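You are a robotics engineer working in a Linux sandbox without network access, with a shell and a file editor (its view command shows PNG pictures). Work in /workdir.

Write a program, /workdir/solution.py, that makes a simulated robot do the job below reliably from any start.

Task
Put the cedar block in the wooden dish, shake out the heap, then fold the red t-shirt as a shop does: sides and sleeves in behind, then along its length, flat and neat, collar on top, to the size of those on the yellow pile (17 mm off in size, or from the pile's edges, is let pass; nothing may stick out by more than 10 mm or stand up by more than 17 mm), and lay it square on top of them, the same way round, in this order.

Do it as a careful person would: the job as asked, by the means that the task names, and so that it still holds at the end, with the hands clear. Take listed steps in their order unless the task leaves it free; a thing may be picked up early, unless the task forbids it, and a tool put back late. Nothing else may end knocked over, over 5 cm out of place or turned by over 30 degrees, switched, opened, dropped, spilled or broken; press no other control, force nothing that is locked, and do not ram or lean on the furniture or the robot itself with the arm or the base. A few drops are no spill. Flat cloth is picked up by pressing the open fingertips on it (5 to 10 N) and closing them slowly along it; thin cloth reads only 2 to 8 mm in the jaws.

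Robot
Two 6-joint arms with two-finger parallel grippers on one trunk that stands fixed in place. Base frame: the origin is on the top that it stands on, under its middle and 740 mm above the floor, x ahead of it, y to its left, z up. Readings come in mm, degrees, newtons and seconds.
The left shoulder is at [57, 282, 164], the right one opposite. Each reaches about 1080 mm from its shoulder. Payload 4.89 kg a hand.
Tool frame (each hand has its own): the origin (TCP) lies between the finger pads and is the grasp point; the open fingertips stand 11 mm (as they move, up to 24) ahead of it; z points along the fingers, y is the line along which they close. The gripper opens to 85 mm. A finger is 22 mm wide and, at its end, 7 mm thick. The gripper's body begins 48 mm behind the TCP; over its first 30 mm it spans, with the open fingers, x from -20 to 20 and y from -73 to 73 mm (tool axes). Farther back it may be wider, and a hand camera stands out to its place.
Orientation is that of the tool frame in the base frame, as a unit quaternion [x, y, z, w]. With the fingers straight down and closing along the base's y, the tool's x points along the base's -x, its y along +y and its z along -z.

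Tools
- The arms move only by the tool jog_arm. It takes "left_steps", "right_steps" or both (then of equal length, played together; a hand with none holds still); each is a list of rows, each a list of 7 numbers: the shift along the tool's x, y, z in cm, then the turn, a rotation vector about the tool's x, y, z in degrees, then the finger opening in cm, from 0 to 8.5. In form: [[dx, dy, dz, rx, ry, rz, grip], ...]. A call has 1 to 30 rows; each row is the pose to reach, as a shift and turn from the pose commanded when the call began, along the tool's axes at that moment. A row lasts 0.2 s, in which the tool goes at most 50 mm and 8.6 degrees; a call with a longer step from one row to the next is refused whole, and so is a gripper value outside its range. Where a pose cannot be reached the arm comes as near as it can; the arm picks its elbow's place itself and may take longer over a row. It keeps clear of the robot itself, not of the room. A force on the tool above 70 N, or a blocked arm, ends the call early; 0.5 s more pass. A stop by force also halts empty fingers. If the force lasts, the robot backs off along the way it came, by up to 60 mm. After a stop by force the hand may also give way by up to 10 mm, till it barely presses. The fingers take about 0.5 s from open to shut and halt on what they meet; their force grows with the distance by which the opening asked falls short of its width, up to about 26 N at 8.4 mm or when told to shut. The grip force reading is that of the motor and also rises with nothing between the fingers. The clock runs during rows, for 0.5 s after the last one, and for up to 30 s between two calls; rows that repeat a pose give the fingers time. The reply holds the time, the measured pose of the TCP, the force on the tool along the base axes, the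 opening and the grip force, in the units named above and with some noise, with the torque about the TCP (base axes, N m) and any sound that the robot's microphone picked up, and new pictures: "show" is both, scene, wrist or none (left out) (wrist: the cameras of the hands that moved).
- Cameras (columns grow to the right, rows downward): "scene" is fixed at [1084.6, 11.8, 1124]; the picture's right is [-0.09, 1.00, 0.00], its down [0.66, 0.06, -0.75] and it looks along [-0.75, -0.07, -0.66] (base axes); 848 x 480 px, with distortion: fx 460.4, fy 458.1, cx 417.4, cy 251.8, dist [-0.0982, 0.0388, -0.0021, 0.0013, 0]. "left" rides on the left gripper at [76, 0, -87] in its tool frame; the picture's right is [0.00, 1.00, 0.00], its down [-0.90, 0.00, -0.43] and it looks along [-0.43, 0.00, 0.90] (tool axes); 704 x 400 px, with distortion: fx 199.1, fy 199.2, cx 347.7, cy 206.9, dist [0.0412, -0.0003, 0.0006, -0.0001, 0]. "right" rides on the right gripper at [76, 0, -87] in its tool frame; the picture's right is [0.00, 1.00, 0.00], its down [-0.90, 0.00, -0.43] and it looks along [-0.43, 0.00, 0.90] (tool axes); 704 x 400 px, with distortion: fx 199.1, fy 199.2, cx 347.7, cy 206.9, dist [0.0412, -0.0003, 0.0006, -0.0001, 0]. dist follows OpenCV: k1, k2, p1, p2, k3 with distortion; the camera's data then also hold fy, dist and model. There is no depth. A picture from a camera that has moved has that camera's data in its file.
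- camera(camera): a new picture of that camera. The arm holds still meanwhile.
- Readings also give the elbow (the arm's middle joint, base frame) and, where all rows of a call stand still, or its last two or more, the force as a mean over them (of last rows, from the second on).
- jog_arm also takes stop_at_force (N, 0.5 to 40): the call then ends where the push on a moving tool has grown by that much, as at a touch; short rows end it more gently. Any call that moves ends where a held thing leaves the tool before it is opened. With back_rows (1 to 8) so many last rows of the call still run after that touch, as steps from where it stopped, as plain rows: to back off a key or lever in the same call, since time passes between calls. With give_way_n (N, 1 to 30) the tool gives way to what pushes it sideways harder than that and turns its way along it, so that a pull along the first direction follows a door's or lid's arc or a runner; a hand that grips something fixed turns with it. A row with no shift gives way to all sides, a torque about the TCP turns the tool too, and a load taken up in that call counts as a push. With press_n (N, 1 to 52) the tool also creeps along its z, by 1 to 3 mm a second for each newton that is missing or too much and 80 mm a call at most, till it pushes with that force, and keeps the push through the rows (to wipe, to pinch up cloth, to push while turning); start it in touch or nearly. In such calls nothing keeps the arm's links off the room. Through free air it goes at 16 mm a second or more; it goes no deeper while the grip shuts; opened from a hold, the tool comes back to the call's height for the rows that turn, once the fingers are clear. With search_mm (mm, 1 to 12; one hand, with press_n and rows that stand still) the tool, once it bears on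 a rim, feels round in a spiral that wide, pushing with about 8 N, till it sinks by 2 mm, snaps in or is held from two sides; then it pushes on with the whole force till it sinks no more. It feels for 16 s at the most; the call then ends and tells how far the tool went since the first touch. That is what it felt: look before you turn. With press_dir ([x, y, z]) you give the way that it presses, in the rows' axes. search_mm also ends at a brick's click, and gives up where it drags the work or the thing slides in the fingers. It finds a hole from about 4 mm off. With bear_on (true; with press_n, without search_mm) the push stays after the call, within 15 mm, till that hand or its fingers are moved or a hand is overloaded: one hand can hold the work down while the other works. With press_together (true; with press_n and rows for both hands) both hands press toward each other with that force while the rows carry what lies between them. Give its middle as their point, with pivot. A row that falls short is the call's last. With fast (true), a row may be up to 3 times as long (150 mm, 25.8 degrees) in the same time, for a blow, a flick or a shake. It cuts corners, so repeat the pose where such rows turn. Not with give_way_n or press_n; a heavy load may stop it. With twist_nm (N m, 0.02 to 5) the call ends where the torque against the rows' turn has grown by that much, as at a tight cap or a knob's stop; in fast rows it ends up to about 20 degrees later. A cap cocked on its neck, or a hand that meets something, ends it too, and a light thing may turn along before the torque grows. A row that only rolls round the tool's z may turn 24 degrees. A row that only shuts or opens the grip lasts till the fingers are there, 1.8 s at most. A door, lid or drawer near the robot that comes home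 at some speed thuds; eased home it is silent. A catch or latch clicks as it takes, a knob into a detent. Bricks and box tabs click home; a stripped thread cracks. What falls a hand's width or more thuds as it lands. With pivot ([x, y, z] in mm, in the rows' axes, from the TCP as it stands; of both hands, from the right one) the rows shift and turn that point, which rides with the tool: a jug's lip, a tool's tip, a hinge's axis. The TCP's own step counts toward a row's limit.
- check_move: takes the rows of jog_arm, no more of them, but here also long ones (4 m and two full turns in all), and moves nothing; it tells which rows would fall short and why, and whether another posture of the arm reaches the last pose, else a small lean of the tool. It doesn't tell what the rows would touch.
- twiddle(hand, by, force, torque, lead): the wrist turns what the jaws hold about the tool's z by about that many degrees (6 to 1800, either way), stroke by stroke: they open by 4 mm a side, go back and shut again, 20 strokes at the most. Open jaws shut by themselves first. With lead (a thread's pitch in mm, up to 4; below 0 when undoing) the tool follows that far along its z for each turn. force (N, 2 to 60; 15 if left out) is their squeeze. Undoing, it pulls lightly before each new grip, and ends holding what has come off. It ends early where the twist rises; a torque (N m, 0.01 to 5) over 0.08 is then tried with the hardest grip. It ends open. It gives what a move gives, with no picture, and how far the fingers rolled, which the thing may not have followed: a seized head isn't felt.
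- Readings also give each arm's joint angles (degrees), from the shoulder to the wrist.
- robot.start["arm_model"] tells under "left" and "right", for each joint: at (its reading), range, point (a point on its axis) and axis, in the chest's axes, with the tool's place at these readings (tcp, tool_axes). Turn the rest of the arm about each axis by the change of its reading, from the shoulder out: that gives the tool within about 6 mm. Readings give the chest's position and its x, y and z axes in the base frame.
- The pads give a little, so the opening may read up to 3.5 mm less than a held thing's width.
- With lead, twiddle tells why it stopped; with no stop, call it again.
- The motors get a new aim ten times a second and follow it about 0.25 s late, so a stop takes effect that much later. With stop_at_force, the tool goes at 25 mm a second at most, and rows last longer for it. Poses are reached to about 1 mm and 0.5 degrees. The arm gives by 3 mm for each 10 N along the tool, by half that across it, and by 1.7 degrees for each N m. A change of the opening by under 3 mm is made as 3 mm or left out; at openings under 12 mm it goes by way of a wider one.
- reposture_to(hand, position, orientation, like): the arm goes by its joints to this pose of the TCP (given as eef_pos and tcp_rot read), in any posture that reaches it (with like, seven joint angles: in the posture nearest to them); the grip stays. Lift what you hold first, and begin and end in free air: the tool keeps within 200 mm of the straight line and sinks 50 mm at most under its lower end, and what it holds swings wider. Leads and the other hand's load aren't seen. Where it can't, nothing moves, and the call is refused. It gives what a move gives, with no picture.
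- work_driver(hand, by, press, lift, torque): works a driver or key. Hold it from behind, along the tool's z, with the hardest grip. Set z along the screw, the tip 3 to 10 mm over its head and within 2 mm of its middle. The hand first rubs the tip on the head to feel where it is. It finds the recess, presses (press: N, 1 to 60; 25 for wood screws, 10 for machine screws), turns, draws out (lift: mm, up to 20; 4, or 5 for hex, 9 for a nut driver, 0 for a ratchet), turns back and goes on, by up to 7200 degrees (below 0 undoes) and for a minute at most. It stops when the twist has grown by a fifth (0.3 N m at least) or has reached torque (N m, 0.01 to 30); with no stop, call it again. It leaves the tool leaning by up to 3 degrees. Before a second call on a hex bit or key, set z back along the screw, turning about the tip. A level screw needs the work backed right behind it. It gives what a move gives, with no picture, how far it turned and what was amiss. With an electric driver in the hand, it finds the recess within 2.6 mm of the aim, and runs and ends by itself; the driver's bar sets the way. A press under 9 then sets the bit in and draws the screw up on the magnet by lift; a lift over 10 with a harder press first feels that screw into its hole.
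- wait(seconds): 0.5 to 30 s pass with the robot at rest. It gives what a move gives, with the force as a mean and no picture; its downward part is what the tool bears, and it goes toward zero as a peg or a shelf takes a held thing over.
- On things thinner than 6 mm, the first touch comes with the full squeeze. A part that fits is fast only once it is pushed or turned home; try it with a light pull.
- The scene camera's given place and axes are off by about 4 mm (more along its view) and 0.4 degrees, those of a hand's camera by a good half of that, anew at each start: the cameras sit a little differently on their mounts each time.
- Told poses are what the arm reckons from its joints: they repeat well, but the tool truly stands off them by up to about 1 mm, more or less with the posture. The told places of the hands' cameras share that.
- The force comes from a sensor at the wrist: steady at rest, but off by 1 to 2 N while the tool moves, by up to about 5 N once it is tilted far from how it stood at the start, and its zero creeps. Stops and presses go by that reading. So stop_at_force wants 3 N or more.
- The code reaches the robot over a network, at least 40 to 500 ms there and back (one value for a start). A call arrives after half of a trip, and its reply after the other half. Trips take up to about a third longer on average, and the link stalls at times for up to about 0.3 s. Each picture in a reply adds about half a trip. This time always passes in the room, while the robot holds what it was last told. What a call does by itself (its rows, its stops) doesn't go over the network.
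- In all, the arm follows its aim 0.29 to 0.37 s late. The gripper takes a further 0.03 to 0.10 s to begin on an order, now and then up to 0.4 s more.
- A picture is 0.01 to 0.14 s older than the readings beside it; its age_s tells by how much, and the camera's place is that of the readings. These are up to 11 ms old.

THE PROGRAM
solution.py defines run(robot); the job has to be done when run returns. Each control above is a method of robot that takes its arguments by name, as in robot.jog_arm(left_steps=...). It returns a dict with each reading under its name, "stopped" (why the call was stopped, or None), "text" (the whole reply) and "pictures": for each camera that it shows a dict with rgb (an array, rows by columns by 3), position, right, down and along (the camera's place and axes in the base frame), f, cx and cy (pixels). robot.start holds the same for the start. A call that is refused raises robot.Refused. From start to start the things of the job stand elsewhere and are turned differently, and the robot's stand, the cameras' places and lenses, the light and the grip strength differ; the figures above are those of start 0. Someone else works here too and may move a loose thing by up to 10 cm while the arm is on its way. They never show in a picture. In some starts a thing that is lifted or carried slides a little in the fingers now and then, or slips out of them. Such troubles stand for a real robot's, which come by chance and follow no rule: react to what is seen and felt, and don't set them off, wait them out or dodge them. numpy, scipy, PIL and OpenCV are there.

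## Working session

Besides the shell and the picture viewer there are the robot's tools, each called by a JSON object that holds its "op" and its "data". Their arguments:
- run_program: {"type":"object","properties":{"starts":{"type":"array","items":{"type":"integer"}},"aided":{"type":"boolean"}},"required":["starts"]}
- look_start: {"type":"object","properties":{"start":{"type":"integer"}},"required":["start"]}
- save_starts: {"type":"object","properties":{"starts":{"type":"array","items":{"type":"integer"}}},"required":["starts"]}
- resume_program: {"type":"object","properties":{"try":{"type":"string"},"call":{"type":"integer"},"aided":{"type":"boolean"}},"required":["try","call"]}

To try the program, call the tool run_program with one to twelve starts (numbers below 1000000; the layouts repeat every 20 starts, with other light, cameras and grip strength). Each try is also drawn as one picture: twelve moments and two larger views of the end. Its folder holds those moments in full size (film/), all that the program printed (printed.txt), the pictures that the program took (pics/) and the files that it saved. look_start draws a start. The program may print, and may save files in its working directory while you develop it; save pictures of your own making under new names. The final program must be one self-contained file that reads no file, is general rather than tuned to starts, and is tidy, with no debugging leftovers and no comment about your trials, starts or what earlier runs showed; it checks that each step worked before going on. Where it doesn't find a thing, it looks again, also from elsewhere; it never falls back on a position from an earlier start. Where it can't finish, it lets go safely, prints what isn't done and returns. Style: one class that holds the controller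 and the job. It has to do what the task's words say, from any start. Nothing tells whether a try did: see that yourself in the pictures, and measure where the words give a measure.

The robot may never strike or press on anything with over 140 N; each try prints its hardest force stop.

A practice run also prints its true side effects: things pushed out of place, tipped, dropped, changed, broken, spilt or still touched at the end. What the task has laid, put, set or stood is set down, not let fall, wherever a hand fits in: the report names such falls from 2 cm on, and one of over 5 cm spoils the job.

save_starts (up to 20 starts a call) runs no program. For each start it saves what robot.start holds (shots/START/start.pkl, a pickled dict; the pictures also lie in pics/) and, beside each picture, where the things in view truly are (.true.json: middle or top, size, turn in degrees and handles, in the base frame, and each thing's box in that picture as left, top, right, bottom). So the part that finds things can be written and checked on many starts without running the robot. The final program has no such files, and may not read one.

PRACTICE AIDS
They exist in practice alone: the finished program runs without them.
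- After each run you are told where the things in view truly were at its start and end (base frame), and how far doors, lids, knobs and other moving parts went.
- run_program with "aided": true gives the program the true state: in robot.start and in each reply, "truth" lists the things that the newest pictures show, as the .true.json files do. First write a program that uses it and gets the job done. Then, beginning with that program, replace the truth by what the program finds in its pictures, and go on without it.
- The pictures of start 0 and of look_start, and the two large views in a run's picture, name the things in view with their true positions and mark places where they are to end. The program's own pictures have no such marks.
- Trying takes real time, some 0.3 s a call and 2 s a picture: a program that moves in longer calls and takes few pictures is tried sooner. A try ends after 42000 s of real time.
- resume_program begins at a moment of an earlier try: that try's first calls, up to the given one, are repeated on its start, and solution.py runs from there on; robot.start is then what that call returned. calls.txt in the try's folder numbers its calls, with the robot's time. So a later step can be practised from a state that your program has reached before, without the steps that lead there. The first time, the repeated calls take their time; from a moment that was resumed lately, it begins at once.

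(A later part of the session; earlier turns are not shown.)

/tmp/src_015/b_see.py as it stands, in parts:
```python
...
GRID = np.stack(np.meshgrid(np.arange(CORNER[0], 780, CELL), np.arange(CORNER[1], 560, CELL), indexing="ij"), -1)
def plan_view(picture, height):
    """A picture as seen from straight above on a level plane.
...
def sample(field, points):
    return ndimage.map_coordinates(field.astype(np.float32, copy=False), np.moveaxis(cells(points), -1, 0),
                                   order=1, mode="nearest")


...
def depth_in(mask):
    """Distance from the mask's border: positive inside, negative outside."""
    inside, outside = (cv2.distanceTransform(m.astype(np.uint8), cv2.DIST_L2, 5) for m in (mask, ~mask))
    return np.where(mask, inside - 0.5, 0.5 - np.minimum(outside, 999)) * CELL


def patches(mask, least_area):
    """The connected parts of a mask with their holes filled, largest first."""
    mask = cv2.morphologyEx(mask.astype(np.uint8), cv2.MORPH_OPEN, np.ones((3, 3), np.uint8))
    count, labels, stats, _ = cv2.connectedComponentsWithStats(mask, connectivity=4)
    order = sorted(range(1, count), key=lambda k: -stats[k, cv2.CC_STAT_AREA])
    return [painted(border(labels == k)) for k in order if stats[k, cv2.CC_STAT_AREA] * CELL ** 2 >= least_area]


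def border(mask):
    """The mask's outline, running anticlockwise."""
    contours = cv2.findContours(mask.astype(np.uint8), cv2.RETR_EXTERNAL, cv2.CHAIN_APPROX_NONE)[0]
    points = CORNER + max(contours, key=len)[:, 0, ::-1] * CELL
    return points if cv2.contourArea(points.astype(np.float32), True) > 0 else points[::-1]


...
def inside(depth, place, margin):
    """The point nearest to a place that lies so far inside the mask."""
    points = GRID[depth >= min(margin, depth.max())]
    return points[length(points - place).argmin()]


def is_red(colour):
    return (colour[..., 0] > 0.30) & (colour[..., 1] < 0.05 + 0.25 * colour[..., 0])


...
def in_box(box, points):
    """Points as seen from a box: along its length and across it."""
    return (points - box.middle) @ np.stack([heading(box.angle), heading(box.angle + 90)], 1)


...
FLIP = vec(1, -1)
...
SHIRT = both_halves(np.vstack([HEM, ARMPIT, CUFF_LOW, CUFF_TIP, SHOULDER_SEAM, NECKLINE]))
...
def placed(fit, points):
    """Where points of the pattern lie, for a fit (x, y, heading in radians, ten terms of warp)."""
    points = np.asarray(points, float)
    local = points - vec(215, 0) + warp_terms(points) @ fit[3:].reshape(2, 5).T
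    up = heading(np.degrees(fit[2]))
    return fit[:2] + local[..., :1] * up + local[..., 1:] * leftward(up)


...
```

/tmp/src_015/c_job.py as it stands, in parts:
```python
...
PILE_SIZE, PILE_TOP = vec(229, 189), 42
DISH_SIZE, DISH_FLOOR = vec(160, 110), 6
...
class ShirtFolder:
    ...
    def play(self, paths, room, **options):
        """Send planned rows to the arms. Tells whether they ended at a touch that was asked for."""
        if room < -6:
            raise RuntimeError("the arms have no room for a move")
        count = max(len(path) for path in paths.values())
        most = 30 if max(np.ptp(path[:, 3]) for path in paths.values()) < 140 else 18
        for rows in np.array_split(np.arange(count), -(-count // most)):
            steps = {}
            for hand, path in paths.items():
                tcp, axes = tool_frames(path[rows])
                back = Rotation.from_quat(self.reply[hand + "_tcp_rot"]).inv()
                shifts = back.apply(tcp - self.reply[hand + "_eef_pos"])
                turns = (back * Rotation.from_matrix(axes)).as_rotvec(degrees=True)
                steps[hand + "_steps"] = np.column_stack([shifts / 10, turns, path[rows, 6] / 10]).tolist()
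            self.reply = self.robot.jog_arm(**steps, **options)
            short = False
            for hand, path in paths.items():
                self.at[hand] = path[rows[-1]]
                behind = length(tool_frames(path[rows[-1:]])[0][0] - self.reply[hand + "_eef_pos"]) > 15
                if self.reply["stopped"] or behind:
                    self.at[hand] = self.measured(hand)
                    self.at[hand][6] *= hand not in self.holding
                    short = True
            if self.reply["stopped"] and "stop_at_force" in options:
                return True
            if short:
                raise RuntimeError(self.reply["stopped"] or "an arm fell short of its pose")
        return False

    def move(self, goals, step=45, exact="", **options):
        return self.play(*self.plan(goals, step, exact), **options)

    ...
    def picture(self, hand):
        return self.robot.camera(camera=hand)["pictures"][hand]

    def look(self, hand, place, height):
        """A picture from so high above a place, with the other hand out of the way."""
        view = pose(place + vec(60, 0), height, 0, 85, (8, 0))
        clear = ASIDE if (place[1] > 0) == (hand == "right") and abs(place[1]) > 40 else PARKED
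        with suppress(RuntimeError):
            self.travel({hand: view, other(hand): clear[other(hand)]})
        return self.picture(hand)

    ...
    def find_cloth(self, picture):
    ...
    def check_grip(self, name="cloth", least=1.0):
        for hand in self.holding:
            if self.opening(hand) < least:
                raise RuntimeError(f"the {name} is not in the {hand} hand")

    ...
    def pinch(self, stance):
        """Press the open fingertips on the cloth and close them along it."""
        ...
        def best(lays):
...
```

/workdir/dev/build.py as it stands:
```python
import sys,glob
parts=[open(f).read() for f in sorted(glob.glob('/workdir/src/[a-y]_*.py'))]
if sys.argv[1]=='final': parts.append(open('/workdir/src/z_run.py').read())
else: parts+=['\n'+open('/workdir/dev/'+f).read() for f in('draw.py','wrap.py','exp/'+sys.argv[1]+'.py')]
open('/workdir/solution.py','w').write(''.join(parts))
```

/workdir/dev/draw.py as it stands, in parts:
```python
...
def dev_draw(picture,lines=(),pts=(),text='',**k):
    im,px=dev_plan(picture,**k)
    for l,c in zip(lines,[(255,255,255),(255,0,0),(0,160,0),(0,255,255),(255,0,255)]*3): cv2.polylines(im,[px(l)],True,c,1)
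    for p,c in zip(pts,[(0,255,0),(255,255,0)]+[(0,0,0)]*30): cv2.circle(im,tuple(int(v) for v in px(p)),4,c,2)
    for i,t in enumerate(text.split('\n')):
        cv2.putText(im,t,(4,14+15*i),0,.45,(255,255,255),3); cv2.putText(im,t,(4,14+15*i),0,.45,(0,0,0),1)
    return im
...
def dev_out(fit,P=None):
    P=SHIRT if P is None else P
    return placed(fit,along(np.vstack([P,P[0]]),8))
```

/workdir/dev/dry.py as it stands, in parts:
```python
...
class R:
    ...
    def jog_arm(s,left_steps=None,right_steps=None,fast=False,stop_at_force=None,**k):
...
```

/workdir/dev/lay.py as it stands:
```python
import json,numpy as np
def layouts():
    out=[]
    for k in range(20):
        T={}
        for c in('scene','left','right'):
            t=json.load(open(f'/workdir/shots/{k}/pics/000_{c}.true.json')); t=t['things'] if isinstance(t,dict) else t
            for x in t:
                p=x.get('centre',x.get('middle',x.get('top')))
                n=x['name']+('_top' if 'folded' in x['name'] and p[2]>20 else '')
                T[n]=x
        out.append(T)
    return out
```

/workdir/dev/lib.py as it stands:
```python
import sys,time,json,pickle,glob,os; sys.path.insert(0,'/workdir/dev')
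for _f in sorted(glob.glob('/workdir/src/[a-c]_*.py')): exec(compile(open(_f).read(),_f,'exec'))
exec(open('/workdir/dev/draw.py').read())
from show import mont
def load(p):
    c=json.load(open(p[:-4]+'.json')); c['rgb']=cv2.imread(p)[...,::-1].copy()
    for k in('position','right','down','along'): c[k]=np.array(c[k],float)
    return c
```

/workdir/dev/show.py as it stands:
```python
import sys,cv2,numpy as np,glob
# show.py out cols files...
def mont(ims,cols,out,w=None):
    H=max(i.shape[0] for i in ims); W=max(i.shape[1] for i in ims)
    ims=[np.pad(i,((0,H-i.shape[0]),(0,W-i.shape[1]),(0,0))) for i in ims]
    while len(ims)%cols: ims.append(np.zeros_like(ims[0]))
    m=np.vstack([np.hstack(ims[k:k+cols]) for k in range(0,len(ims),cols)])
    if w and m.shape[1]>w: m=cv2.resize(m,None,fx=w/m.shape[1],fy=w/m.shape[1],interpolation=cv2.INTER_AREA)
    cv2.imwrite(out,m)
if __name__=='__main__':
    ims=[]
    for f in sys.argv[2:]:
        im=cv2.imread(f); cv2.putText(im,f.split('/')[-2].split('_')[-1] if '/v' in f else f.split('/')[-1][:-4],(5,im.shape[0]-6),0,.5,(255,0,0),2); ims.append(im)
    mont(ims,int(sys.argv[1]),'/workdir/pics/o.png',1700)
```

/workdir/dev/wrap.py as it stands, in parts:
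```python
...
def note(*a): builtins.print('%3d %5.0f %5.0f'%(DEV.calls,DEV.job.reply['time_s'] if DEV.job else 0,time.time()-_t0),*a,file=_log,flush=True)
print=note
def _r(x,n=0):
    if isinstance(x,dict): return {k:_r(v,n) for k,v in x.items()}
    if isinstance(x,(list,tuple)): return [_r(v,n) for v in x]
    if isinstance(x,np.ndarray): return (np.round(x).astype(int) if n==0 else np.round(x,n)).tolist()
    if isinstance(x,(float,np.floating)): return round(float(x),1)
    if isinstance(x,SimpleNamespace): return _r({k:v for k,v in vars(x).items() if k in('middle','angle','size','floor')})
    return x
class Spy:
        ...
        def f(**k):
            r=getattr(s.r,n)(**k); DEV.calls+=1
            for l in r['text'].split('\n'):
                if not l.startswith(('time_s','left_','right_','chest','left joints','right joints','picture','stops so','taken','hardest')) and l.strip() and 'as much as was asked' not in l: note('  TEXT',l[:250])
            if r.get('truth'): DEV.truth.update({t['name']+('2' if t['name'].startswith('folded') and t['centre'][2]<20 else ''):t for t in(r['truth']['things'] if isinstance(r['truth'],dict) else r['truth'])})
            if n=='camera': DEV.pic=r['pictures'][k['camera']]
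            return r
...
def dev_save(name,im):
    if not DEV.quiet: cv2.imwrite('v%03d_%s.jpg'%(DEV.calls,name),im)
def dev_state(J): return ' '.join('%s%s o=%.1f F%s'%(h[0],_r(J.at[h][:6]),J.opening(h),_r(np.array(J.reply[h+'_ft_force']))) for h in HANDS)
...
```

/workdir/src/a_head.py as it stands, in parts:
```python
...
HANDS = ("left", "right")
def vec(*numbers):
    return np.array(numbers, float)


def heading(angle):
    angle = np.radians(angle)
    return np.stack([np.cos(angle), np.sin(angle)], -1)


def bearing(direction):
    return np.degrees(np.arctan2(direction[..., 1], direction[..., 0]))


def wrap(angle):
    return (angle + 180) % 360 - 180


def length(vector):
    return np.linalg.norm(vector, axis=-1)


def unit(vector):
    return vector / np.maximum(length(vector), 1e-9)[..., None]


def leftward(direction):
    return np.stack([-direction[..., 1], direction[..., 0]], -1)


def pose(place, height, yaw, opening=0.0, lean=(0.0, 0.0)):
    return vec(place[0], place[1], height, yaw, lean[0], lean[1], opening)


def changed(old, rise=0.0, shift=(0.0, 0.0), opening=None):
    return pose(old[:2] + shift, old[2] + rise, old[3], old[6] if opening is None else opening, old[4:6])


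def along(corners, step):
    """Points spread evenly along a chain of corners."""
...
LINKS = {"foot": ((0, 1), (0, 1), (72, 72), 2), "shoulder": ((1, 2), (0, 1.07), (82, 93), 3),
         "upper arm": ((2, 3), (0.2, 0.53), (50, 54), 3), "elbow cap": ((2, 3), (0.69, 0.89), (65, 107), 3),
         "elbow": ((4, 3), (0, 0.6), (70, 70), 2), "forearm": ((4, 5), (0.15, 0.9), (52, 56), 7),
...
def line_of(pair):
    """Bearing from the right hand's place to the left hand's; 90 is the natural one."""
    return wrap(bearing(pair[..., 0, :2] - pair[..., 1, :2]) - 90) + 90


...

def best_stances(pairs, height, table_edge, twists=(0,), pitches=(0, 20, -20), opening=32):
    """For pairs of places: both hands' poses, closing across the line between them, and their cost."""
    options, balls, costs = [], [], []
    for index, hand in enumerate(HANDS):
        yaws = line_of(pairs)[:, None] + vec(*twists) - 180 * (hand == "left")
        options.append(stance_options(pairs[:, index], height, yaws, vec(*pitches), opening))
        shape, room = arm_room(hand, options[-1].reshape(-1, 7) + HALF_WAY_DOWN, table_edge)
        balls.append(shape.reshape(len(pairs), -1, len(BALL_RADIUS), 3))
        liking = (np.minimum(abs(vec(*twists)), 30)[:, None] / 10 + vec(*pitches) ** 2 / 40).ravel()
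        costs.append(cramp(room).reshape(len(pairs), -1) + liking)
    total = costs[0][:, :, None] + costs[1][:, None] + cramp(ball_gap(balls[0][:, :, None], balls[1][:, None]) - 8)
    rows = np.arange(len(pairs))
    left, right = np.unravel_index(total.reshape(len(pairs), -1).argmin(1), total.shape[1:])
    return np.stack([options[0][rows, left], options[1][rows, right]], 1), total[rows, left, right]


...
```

```bash
cd /workdir && python3 - <<'E'
s=open('src/a_head.py').read()
s=s.replace('(0.2, 0.53), (50, 54), 3), "elbow cap": ((2, 3), (0.69, 0.89), (65, 107), 3)','(0.2, 0.53), (54, 64), 3), "elbow cap": ((2, 3), (0.69, 0.89), (74, 107), 3)')
s=s.replace('def best_stances(pairs, height, table_edge, twists=(0,), pitches=(0, 20, -20), opening=32):','def best_stances(pairs, height, table_edge, twists=(0,), pitches=(0, 20, -20), opening=32):')
open('src/a_head.py','w').write(s)
s=open('src/c_job.py').read()
s=s.replace('''        most = 30 if max(np.ptp(path[:, 3]) for path in paths.values()) < 140 else 18''','''        most = 29 if max(np.ptp(path[:, 3]) for path in paths.values()) < 140 else 18''')
s=s.replace('''                steps[hand + "_steps"] = np.column_stack([shifts / 10, turns, path[rows, 6] / 10]).tolist()
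            self.reply = self.robot.jog_arm(**steps, **options)
''','''                steps[hand + "_steps"] = np.column_stack([shifts / 10, turns, path[rows, 6] / 10])
            if any(length(step[0, :3]) > 4.9 or length(step[0, 3:6]) > 8.4 for step in steps.values()):
                steps = {name: np.vstack([step[0] * ([0.5] * 6 + [1]), step]) for name, step in steps.items()}
            self.reply = self.robot.jog_arm(**{name: step.tolist() for name, step in steps.items()}, **options)
''')
open('src/c_job.py','w').write(s)
E
cat > dev/exp/foldlib.py <<'E'
def truth_all():
    t=DEV.truth.get('red t-shirt'); return t and {k:(_r(np.array(v)) if isinstance(v,list) else v) for k,v in t.items() if k not in('name','box')}
def local(fit,p):
    up=heading(np.degrees(fit[2])); d=np.asarray(p,float)[...,:2]-fit[:2]; q=np.stack([d@up+215,d@leftward(up)],-1)
    for _ in range(3): e=placed(fit,q)-np.asarray(p,float)[...,:2]; q=q-np.stack([e@up,e@leftward(up)],-1)
    return q
def snap(J,name,fit,place=None,h=330,lines=(),z=5,hand='right'):
    place=fit[:2] if place is None else place
    p=J.look(hand,np.clip(place,(230,-330),(520,330)),h); colour,seen=plan_view(p,z); m=patches(ndimage.binary_closing(is_red(colour)&seen&(GRID[...,0]<J.edge+25),iterations=2),9000)[0]
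    q=local(fit,GRID[m]); prof=[]
    for u in(15,60,120,180,220,260,300,340,375,395):
        s=abs(q[:,0]-u)<4
        if s.any(): prof.append('%d:%d/%d'%(u,q[s,1].min(),q[s,1].max()))
    note(name,'u %d..%d'%(q[:,0].min(),q[:,0].max()),' '.join(prof),truth_all())
    dev_save(name,dev_draw(p,[border(m)]+[dev_out(fit,l) for l in lines],(),name,height=z,box=(place[0]-270,place[0]+270,place[1]-270,place[1]+270),s=1.1)); return m
def fold_over(J,places,targets,land=8,arc=.75,tilt=0,opening=32,pin=0):
    places,targets=np.array(places),np.array(targets); way=unit((targets-places).sum(0)); best=None
    for o in([0,1],[1,0]):
        tw=wrap(2*(bearing(way)+90-line_of(places[o])))/2
        st,c=best_stances(places[o][None],.5,J.edge,(tw,),(0,12,-12,24,-24),opening)
        if best is None or c[0]<best[0]: best=c[0],st[0],o
    c,st,o=best; note('fold stance',_r(c),_r(st))
    J.pinch(dict(zip(HANDS,st))); goals={}
    for h,k in zip(HANDS,o):
        a=J.at[h]; r=length(targets[k]-places[k])/2
        goals[h]=[pose(a[:2]+(targets[k]-a[:2])*(1-np.cos(t))/2,max(arc*r,32)*np.sin(t)+land*(t/np.pi)**.5,a[3],0,a[4:6]*(1-t/np.pi)+way*tilt*t/np.pi) for t in np.linspace(0,np.pi,15)[1:]]
        goals[h]+=[goals[h][-1]]
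    J.move(goals,30); J.check_grip()
    hands,J.holding=J.holding,(); note('release',dev_state(J))
    J.move({h:[changed(J.at[h],opening=20)]*2+[changed(J.at[h],4,way*12,20),changed(J.at[h],50,way*22,20)] for h in hands},30)
def side_fold(J,fit,mask,sg,vf=94,**k):
    depth=depth_in(mask); pts=border(mask); q=local(fit,pts); s=(q[:,0]>220)&(q[:,0]<400)
    tip=pts[s][(q[s]@vec(.25,sg)).argmax()]; places=np.array([inside(depth,placed(fit,vec(16,sg*135)),12),inside(depth,tip,12)]); q=local(fit,places); note('side',_r(q))
    fold_over(J,places,placed(fit,q*FLIP+(0,2*sg*vf)),**k)
BOX=np.array([(0,94),(405,94),(434,51),(425,0),(434,-51),(405,-94),(0,-94)],float)
E
cat > dev/exp/d1.py <<'E'
exec_lib=0
def experiment(J):
    J.edge=626.; DEV.step='fold'
    J.pile=SimpleNamespace(middle=vec(453,229),angle=183.,size=PILE_SIZE)
    sh=J.find_cloth(J.picture('right')); fit=sh.fit
    side_fold(J,fit,sh.mask,1); m=snap(J,'side1',fit,lines=[BOX],h=380)
    side_fold(J,fit,m,-1); m=snap(J,'side2',fit,lines=[BOX],h=380)
E
sed -i "s#for f in('draw.py','wrap.py','exp/'+sys.argv\[1\]+'.py')#for f in('draw.py','wrap.py','exp/foldlib.py','exp/'+sys.argv[1]+'.py')#" dev/build.py; python3 dev/build.py d1; grep -n camera runs/015_start2/calls.txt | tail -3
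```

```text
53:53 158.3 s camera
65:65 213.8 s camera
75:75 252.0 s camera
```

```bash
cd /workdir && python3 dev/build.py d1 && python3 -c "import solution; print('ok')" && ls runs | tail -3
```

```text
ok
016_start1
016_start2
016_start3
```

{"op": "resume_program", "data": {"try": "015_start2", "call": 65, "aided": true}}

```text
start 2: the program ran to its end; ended at 274 s after 17 calls; force stops 0; side effects: none; picture: runs/017_start2/film.png
truly, at the start (base frame, mm): cedar block middle [471.0, 230.0, 51.0], turned 107.0 degrees; wooden dish top [490.0, -513.0, 5.0], turned 82.0 degrees; red t-shirt middle [179.0, 98.0, 31.0], its own corners (two of the hem, then the upper outer ends) [[247.0, 100.0, 2.0], [188.0, 96.0, 2.0], [145.0, 196.0, 1.0], [234.0, 23.0, 1.0]], the middle of its top edge [79.0, 107.0, 2.0], 20% lying open; folded child t-shirt middle [453.0, 229.0, 31.0], turned 93.0 degrees; folded child t-shirt middle [455.0, 232.0, 10.0], turned 91.0 degrees
truly, at the end (base frame, mm): cedar block middle [491.0, -512.0, 14.0], turned 172.0 degrees; wooden dish top [490.0, -513.0, 5.0], turned 82.0 degrees; red t-shirt middle [370.0, -206.0, 8.0], its own corners (two of the hem, then the upper outer ends) [[209.0, -361.0, 15.0], [154.0, -295.0, 23.0], [430.0, -116.0, 14.0], [452.0, -169.0, 26.0]], the middle of its top edge [529.0, -89.0, 2.0], 53% lying open; folded child t-shirt middle [453.0, 229.0, 31.0], turned 93.0 degrees; folded child t-shirt middle [455.0, 232.0, 10.0], turned 91.0 degrees
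ok 274 1717
```

```bash
cd /workdir && cut -c1-520 runs/017_start2/log.txt; python3 dev/show.py 3 runs/017_start2/v*side*.jpg runs/017_start2/v000*.jpg
```

```text
  1   214  1342 cloth top0.81 hem0.98 ov0.94 w15 dn whole {'lies_open': 0.94, 'top_z': 32, 'own_corners': [[266, -455, 5], [96, -181, 5], [359, -27, 1], [551, -327, 8]], 'neck': [543, -107, 2]}
  1   214  1342 side [[16, 135], [346, 168]]
  1   214  1342 fold stance 41.0 [[392, 6, 0, -149, 0, 0, 32], [128, -188, 4, 31, 21, 12, 32]]
  1   214  1342   room -0.3 {'left': [[515, 398, 274, -8, 8, 0, 32], [392, 6, 22, -149, 0, 0, 32]], 'right': [[403, -123, 451, 2, 8, 0, 32], [128, -188, 26, 31, 21, 12, 32]]}
  4   230  1414 pinched l[392, 6, 0, -149, 0, 0] o=4.8 F[0, 1, 5] r[128, -188, 4, 31, 21, 12] o=4.4 F[0, -2, 9]
  5   234  1458 release l[475, -131, 8, -149, 0, 0] o=4.8 F[0, 1, 3] r[173, -263, 9, 31, 24, 8] o=4.8 F[-1, 0, 10]
  9   244  1505 side1 u -13..433 15:-136/79 60:-137/83 120:-135/89 180:-135/90 220:-135/89 260:-175/89 300:-187/88 340:-179/88 375:-148/87 395:-111/88 {'centre': [384, -224, 6], 'corners': [[130, -252, 7], [261, -446, 5], [582, -302, 13], [498, -32, 5]], 'top_z': 35.0, 'own_corners': [[261, -446, 5], [151, -280, 23], [439, -122, 14], [550, -326, 9]], 'lies_open': 0.72, 'neck': [535, -93, 2]}
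  9   244  1505 side [[18, -124], [315, -179]]
  9   244  1505 fold stance 22.5 [[558, -330, 0, -149, 0, 0, 32], [270, -424, 4, 31, 21, 12, 32]]
 12   260  1606 pinched l[558, -330, 0, -149, 0, 0] o=4.8 F[0, 1, 4] r[270, -424, 4, 31, 21, 12] o=3.6 F[0, 2, 11]
 13   264  1661 release l[465, -174, 8, -149, 0, 0] o=4.8 F[0, 0, 4] r[238, -369, 8, 31, 16, 8] o=3.2 F[0, -1, 8]
 17   274  1717 side2 u -17..433 15:-97/71 60:-93/75 120:-88/82 180:-83/86 220:-80/88 260:-76/89 300:-74/90 340:-74/93 375:-71/93 395:-67/93 {'centre': [370, -206, 8], 'corners': [[132, -262, 6], [235, -410, 7], [574, -176, 5], [490, -29, 5]], 'top_z': 40.0, 'own_corners': [[209, -361, 15], [154, -295, 23], [430, -116, 14], [452, -169, 26]], 'lies_open': 0.53, 'neck': [529, -89, 2]}
[ WARN:0@0.014] global loadsave.cpp:275 findDecoder imread_('runs/017_start2/v000*.jpg'): can't open/read file: check file path/integrity
Traceback (most recent call last):
  File "/workdir/dev/show.py", line 13, in <module>
    im=cv2.imread(f); cv2.putText(im,f.split('/')[-2].split('_')[-1] if '/v' in f else f.split('/')[-1][:-4],(5,im.shape[0]-6),0,.5,(255,0,0),2); ims.append(im)
                                                                                                                ^^^^^^^^
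AttributeError: 'NoneType' object has no attribute 'shape'
```

View /workdir/pics/o.png

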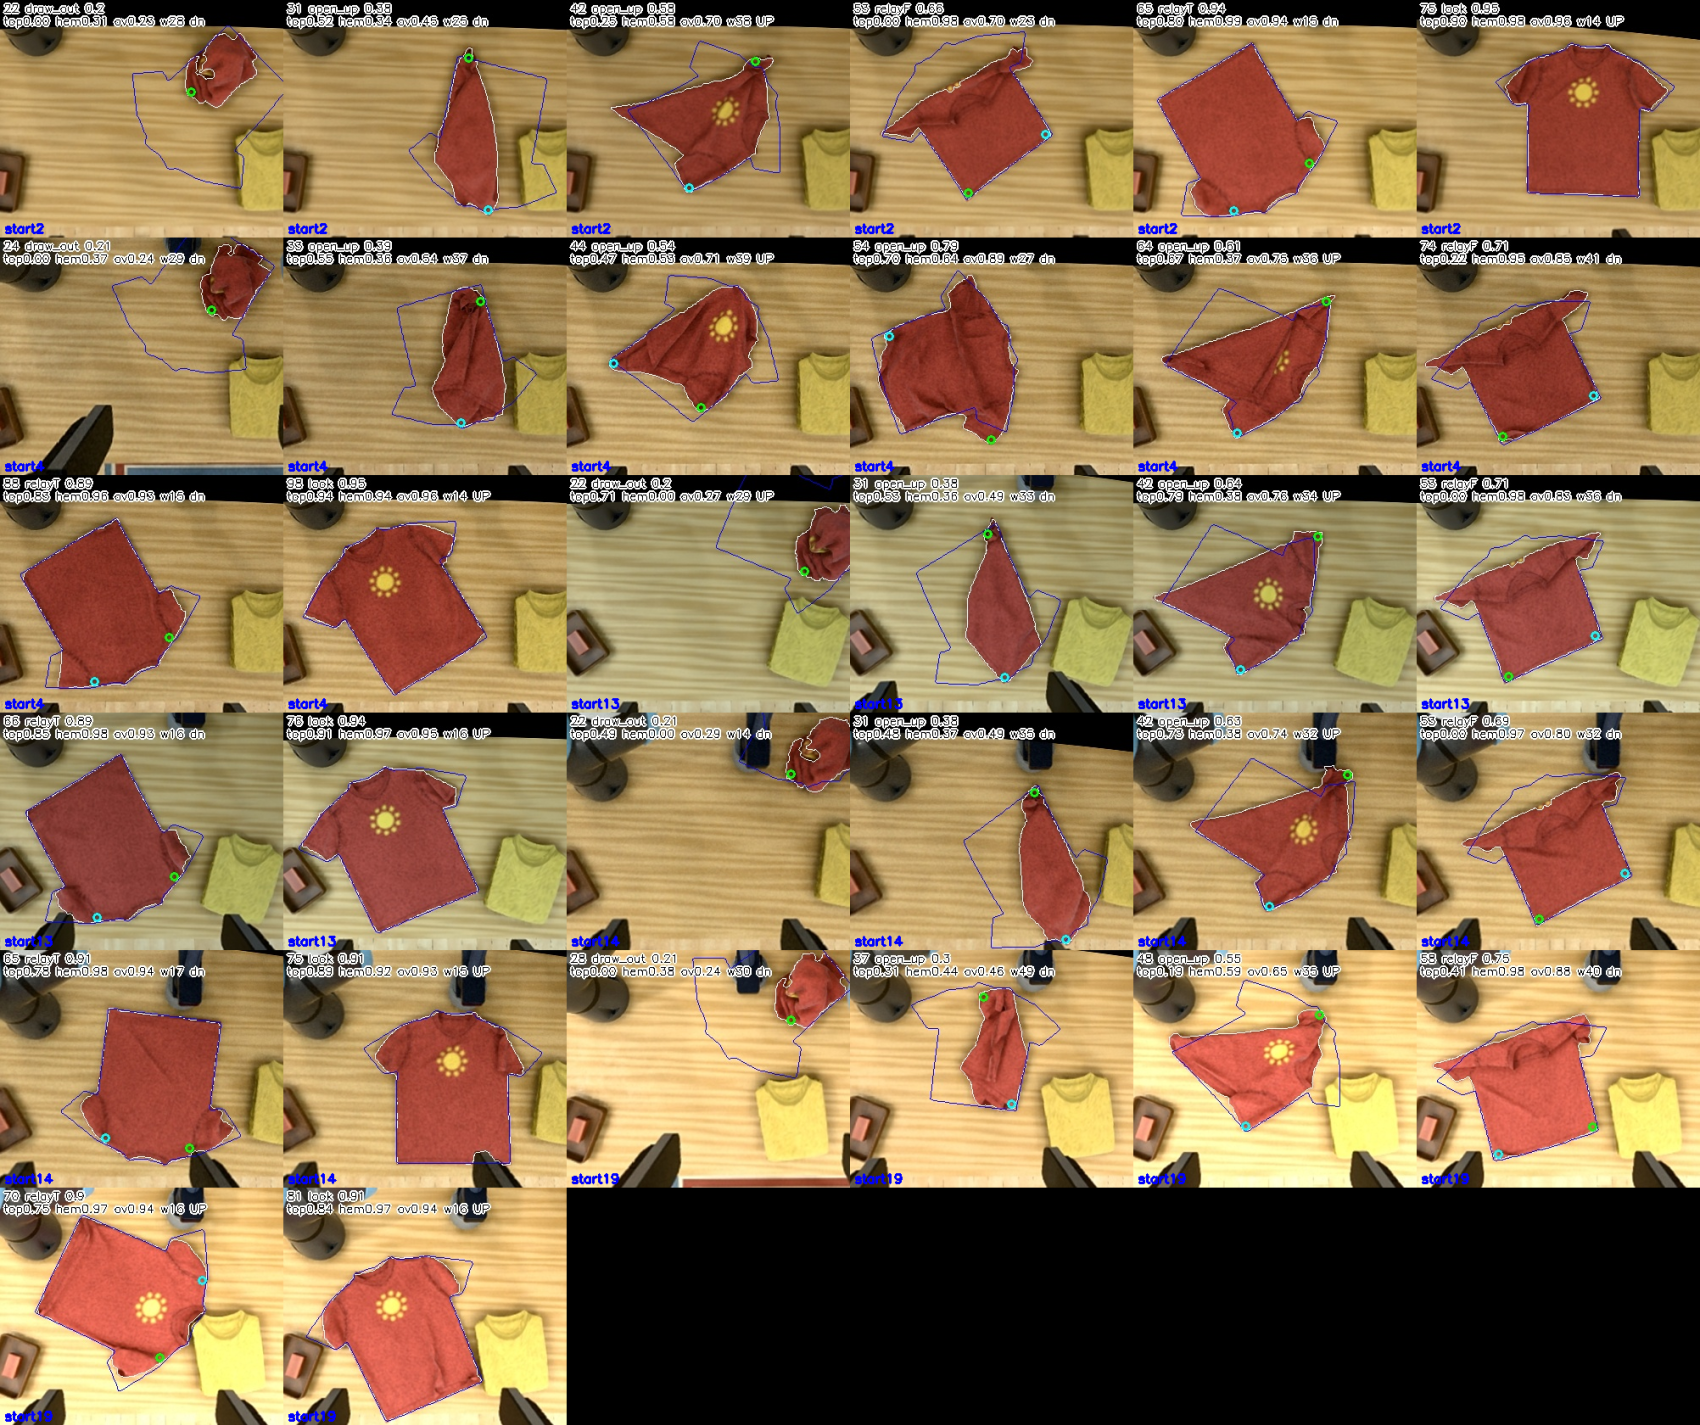

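```bash
cd /workdir && rm pics/o.png; python3 dev/show.py 2 runs/017_start2/v*side*.jpg; python3 - <<'E'
import cv2
a=cv2.imread('/workdir/pics/o.png'); f=cv2.imread('/workdir/runs/017_start2/film.png'); print(f.shape)
b=f[620:980,0:640][120:300,180:500]; b=cv2.resize(b,None,fx=a.shape[0]/b.shape[0]*.7,fy=a.shape[0]/b.shape[0]*.7,interpolation=cv2.INTER_CUBIC)
import numpy as np
cv2.imwrite('/workdir/pics/o.png',np.hstack([a,np.pad(b,((0,a.shape[0]-b.shape[0]),(0,0),(0,0)))]))
E
```

```text
(1000, 1280, 3)
```

View /workdir/pics/o.png

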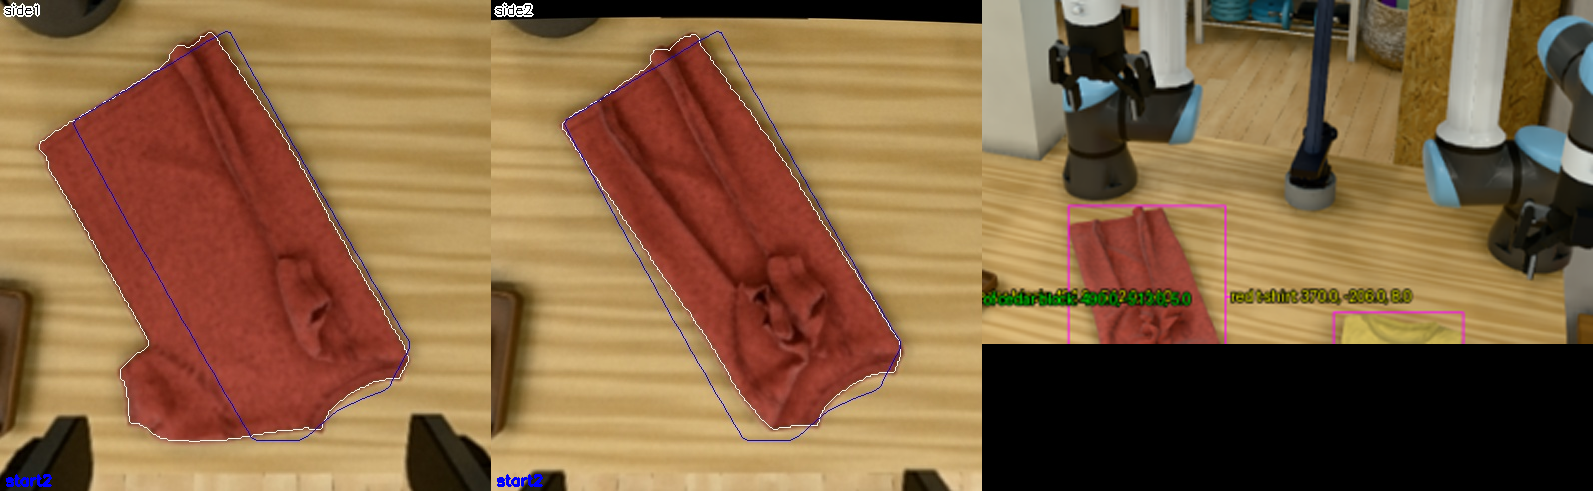

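```bash
cd /workdir && ls runs/011_start5 runs/012_start5 | tr '\n' ' '; grep -ho "top_z[^,]*,\|'corners[^o]*" runs/011_start5/{log,printed}.txt runs/012_start5/{log,printed}.txt 2>/dev/null | tr '\n' ' ' | cut -c1-1500; python3 - <<'E'
import cv2,glob,sys,numpy as np
sys.path.insert(0,'/workdir/dev'); from show import mont
ims=[]
for r in('011','012'):
    fs=sorted(glob.glob(f'/workdir/runs/{r}_start5/pics/*_right.png')+glob.glob(f'/workdir/runs/{r}_start5/pics/*_left.png')); print([f.split('/')[-1] for f in fs][-6:])
    ims+=[cv2.imread(f) for f in fs[-2:]]
mont(ims,2,'/workdir/pics/o.png')
E
```

```text
runs/011_start5: a.png b.png c.png calls.txt film film.png log.txt pics printed.txt solution.py  runs/012_start5: a.png c.png calls.txt film film.png log.txt pics printed.txt solution.py top_z': 29.0, top_z': 179.0, top_z': 32.0, top_z': 29.0, top_z': 177.0, top_z': 31.0, top_z': 31.0, top_z': 31.0, top_z': 305.0, top_z': 302.0, top_z': 182.0, top_z': 67.0, top_z': 67.0, top_z': 67.0, 
['108_right.png', '110_right.png', '119_left.png', '122_right.png', '131_left.png', '135_right.png']
['136_right.png', '138_right.png', '163_right.png']
```

View /workdir/pics/o.png

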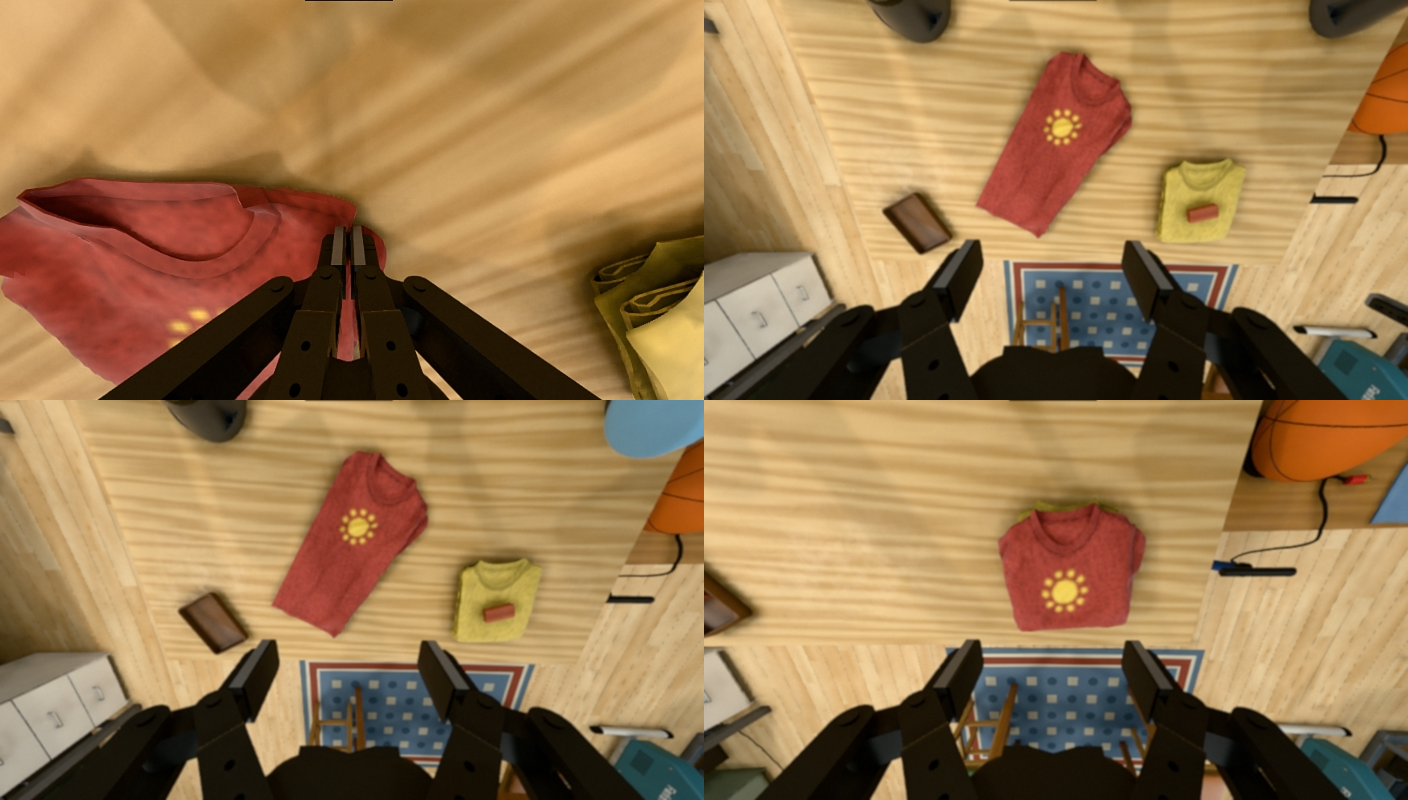

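```bash
cd /workdir && cat > dev/feas.py <<'E'
exec(open('/workdir/dev/lib.py').read())
from lay import layouts
EDGE={6:470,10:470,14:524,15:520,19:570}; L=layouts()
def box(c,a,size):
    b=SimpleNamespace(middle=vec(*c[:2]),angle=a,size=size); b.mask=(abs(in_box(b,GRID))<size/2).all(-1); return b
def scene(k):
    T=L[k]; p,d=T['folded child t-shirt_top'],T['wooden dish']
    return box(p['centre'],p['yaw']+90,PILE_SIZE),box(d.get('top',d.get('centre')),d['yaw']+90,DISH_SIZE),EDGE.get(k,624)
def at(P,pts):
    pts=np.array(pts,float)-(215,0); up=heading(P[:,None,2]); return P[:,None,:2]+up*pts[:,:1]+leftward(up)*pts[:,1:]
def study(k):
    pile,dish,edge=scene(k); taken=pile.mask|dish.mask
    for foot,r in(((0,0),55),((60,420),80),((60,-420),80)): taken=taken|(length(GRID-foot)<r)
    free=depth_in(~taken)
    P=np.stack(np.meshgrid(np.arange(160,460,20),np.arange(-300,120,20),np.arange(-180,180,10)),-1).reshape(-1,3).astype(float)
    S=SHIRT.copy(); S[[3,-4],1]*=.93
    w=at(P,along(np.vstack([S,S[0]]),30)); c={'obst':(np.maximum(18-sample(free,w),0)**2).sum(1)/20,'edge':(np.maximum(w[...,0]-edge+10,0)**2).sum(1)/50}
    tot=c['obst']+c['edge']
    def either(pair,z,pit,sw=True,tw=(0,)):
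        q=at(P,pair); a=best_stances(q,z,edge,tw,pit)[1]
        return np.minimum(a,best_stances(q[:,::-1],z,edge,tw,pit)[1]) if sw else a
    lo,hi=(0,24,-24),(0,22,-22,44,-44)
    tasks=[('pick',[(396,70),(396,-70)],0,lo,False),('hem',[(14,70),(14,-70)],0,lo,True),('sL',[(14,134),(312,215)],0,lo,True),('sR',[(14,-134),(312,-215)],0,lo,True),('eL',[(14,54),(312,-27)],8,hi,True),('eR',[(14,-54),(312,27)],8,hi,True),
      ('layE',[(384,118),(384,-118)],7,hi,True),('layS',[(-60,118),(-60,-118)],390,hi,True)]
    for i,(n,pair,z,pit,sw) in enumerate(tasks):
        keep=np.argsort(tot)[:[2500,1500,600,400,300,200,200,200][i]]; P,tot=P[keep],tot[keep]; c={a:b[keep] for a,b in c.items()}
        c[n]=either(pair,z,pit,sw); tot=tot+c[n]
    o=np.argsort(tot); j=o[0]; alt=[i for i in o if abs(wrap(P[i,2]-P[j,2]))>50][:1]
    for j in [j]+alt: print(k,P[j].astype(int),int(tot[j]),{a:int(b[j]) for a,b in c.items() if b[j]>=8})
if __name__=='__main__':
    for k in eval(sys.argv[1]): study(k)
E
(python3 dev/feas.py '[0,1,2,8,13]' > /tmp/a.txt &  python3 dev/feas.py '[6,10,14,15,19]' > /tmp/b.txt; wait); cat /tmp/a.txt /tmp/b.txt
```

```text
0 [400 -60  40] 25 {'eL': 12}
0 [380 -20 -30] 43 {'sL': 14, 'layS': 29}
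1 [380 100  50] 67 {'obst': 26, 'sL': 17, 'layS': 24}
1 [420  60 110] 132 {'obst': 33, 'pick': 21, 'hem': 9, 'layS': 63}
2 [ 400 -100  -90] 52 {'pick': 14, 'hem': 14, 'sR': 14, 'layE': 8}
2 [380 -80 -30] 61 {'layS': 61}
8 [400 -60 -30] 60 {'layS': 60}
8 [ 400 -120   30] 96 {'hem': 36, 'sR': 14, 'eL': 10, 'eR': 12, 'layS': 13}
13 [400 100  40] 54 {'sL': 14, 'layS': 30}
13 [440  80 100] 88 {'edge': 23, 'pick': 14, 'hem': 14, 'layS': 34}
6 [ 300 -140  -90] 390 {'obst': 21, 'edge': 201, 'pick': 57, 'hem': 14, 'sR': 33, 'layE': 61}
6 [280 100  90] 509 {'obst': 275, 'edge': 66, 'pick': 71, 'hem': 14, 'sL': 14, 'layE': 67}
10 [260 -40 -80] 124 {'edge': 40, 'pick': 36, 'hem': 14, 'sR': 14, 'layE': 18}
10 [260   0  60] 253 {'obst': 77, 'edge': 87, 'hem': 29, 'sL': 33, 'eL': 12, 'eR': 12}
14 [300 -80 -80] 115 {'edge': 9, 'pick': 37, 'hem': 14, 'sR': 37, 'layE': 16}
14 [300 -40  60] 137 {'obst': 25, 'edge': 28, 'hem': 29, 'sL': 15, 'eL': 12, 'eR': 12, 'layS': 14}
15 [ 320 -120  -90] 269 {'obst': 45, 'edge': 29, 'pick': 66, 'hem': 14, 'sR': 52, 'layE': 60}
15 [320 100  80] 284 {'obst': 91, 'edge': 82, 'pick': 37, 'hem': 14, 'sL': 34, 'layE': 16}
19 [380  40 100] 76 {'obst': 19, 'edge': 10, 'pick': 14, 'hem': 14, 'layS': 18}
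19 [340  80  40] 80 {'obst': 24, 'sL': 28, 'layS': 26}
```

```bash
cd /workdir && sed -i 's/w=at(P,along(np.vstack(\[S,S\[0\]\]),30));/w=at(P,np.vstack([along(np.vstack([S,S[0]]),30),[(u,v) for u in(70,170,270,350) for v in(-70,0,70)]]));/; s/np.arange(-300,120,20)/np.arange(-300,60,20)/' dev/feas.py; (python3 dev/feas.py '[1,7,13,4]' > /tmp/a.txt &  python3 dev/feas.py '[6,15,19,17]' > /tmp/b.txt; wait); cat /tmp/a.txt /tmp/b.txt
```

```text
1 [ 380 -220  -50] 140 {'sR': 36, 'layS': 100}
1 [ 420 -160   20] 2413 {'obst': 133, 'edge': 37, 'hem': 69, 'sR': 1105, 'eR': 12, 'layS': 1055}
7 [360 -80 -30] 88 {'obst': 24, 'layS': 64}
7 [ 420 -160  -90] 130 {'edge': 20, 'pick': 33, 'hem': 14, 'sR': 36, 'layE': 25}
13 [ 400 -180  -50] 116 {'obst': 20, 'edge': 19, 'sR': 14, 'layS': 62}
13 [ 280 -140  120] 4649 {'obst': 40, 'pick': 47, 'hem': 14, 'sL': 49, 'layE': 13, 'layS': 4483}
4 [ 400 -120  -90] 71 {'pick': 14, 'hem': 14, 'sR': 15, 'layE': 27}
4 [360 -80 -30] 84 {'obst': 19, 'layS': 64}
6 [ 300 -140  -90] 390 {'obst': 21, 'edge': 201, 'pick': 57, 'hem': 14, 'sR': 33, 'layE': 61}
6 [ 300 -100  -30] 1835 {'obst': 92, 'edge': 460, 'hem': 1119, 'sR': 44, 'eR': 12, 'layS': 106}
15 [ 320 -120  -90] 269 {'obst': 45, 'edge': 29, 'pick': 66, 'hem': 14, 'sR': 52, 'layE': 60}
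15 [ 320 -100  -30] 337 {'obst': 93, 'edge': 69, 'hem': 28, 'sR': 26, 'eR': 12, 'layS': 107}
19 [ 360 -220  -50] 406 {'obst': 254, 'edge': 75, 'sR': 14, 'layS': 60}
19 [ 300 -160  110] 6450 {'obst': 427, 'pick': 14, 'hem': 28, 'sL': 41, 'eL': 12, 'layS': 5926}
17 [400 -60  40] 19 {'eL': 12}
17 [380 -20 -40] 21 {'obst': 9, 'layS': 12}
```

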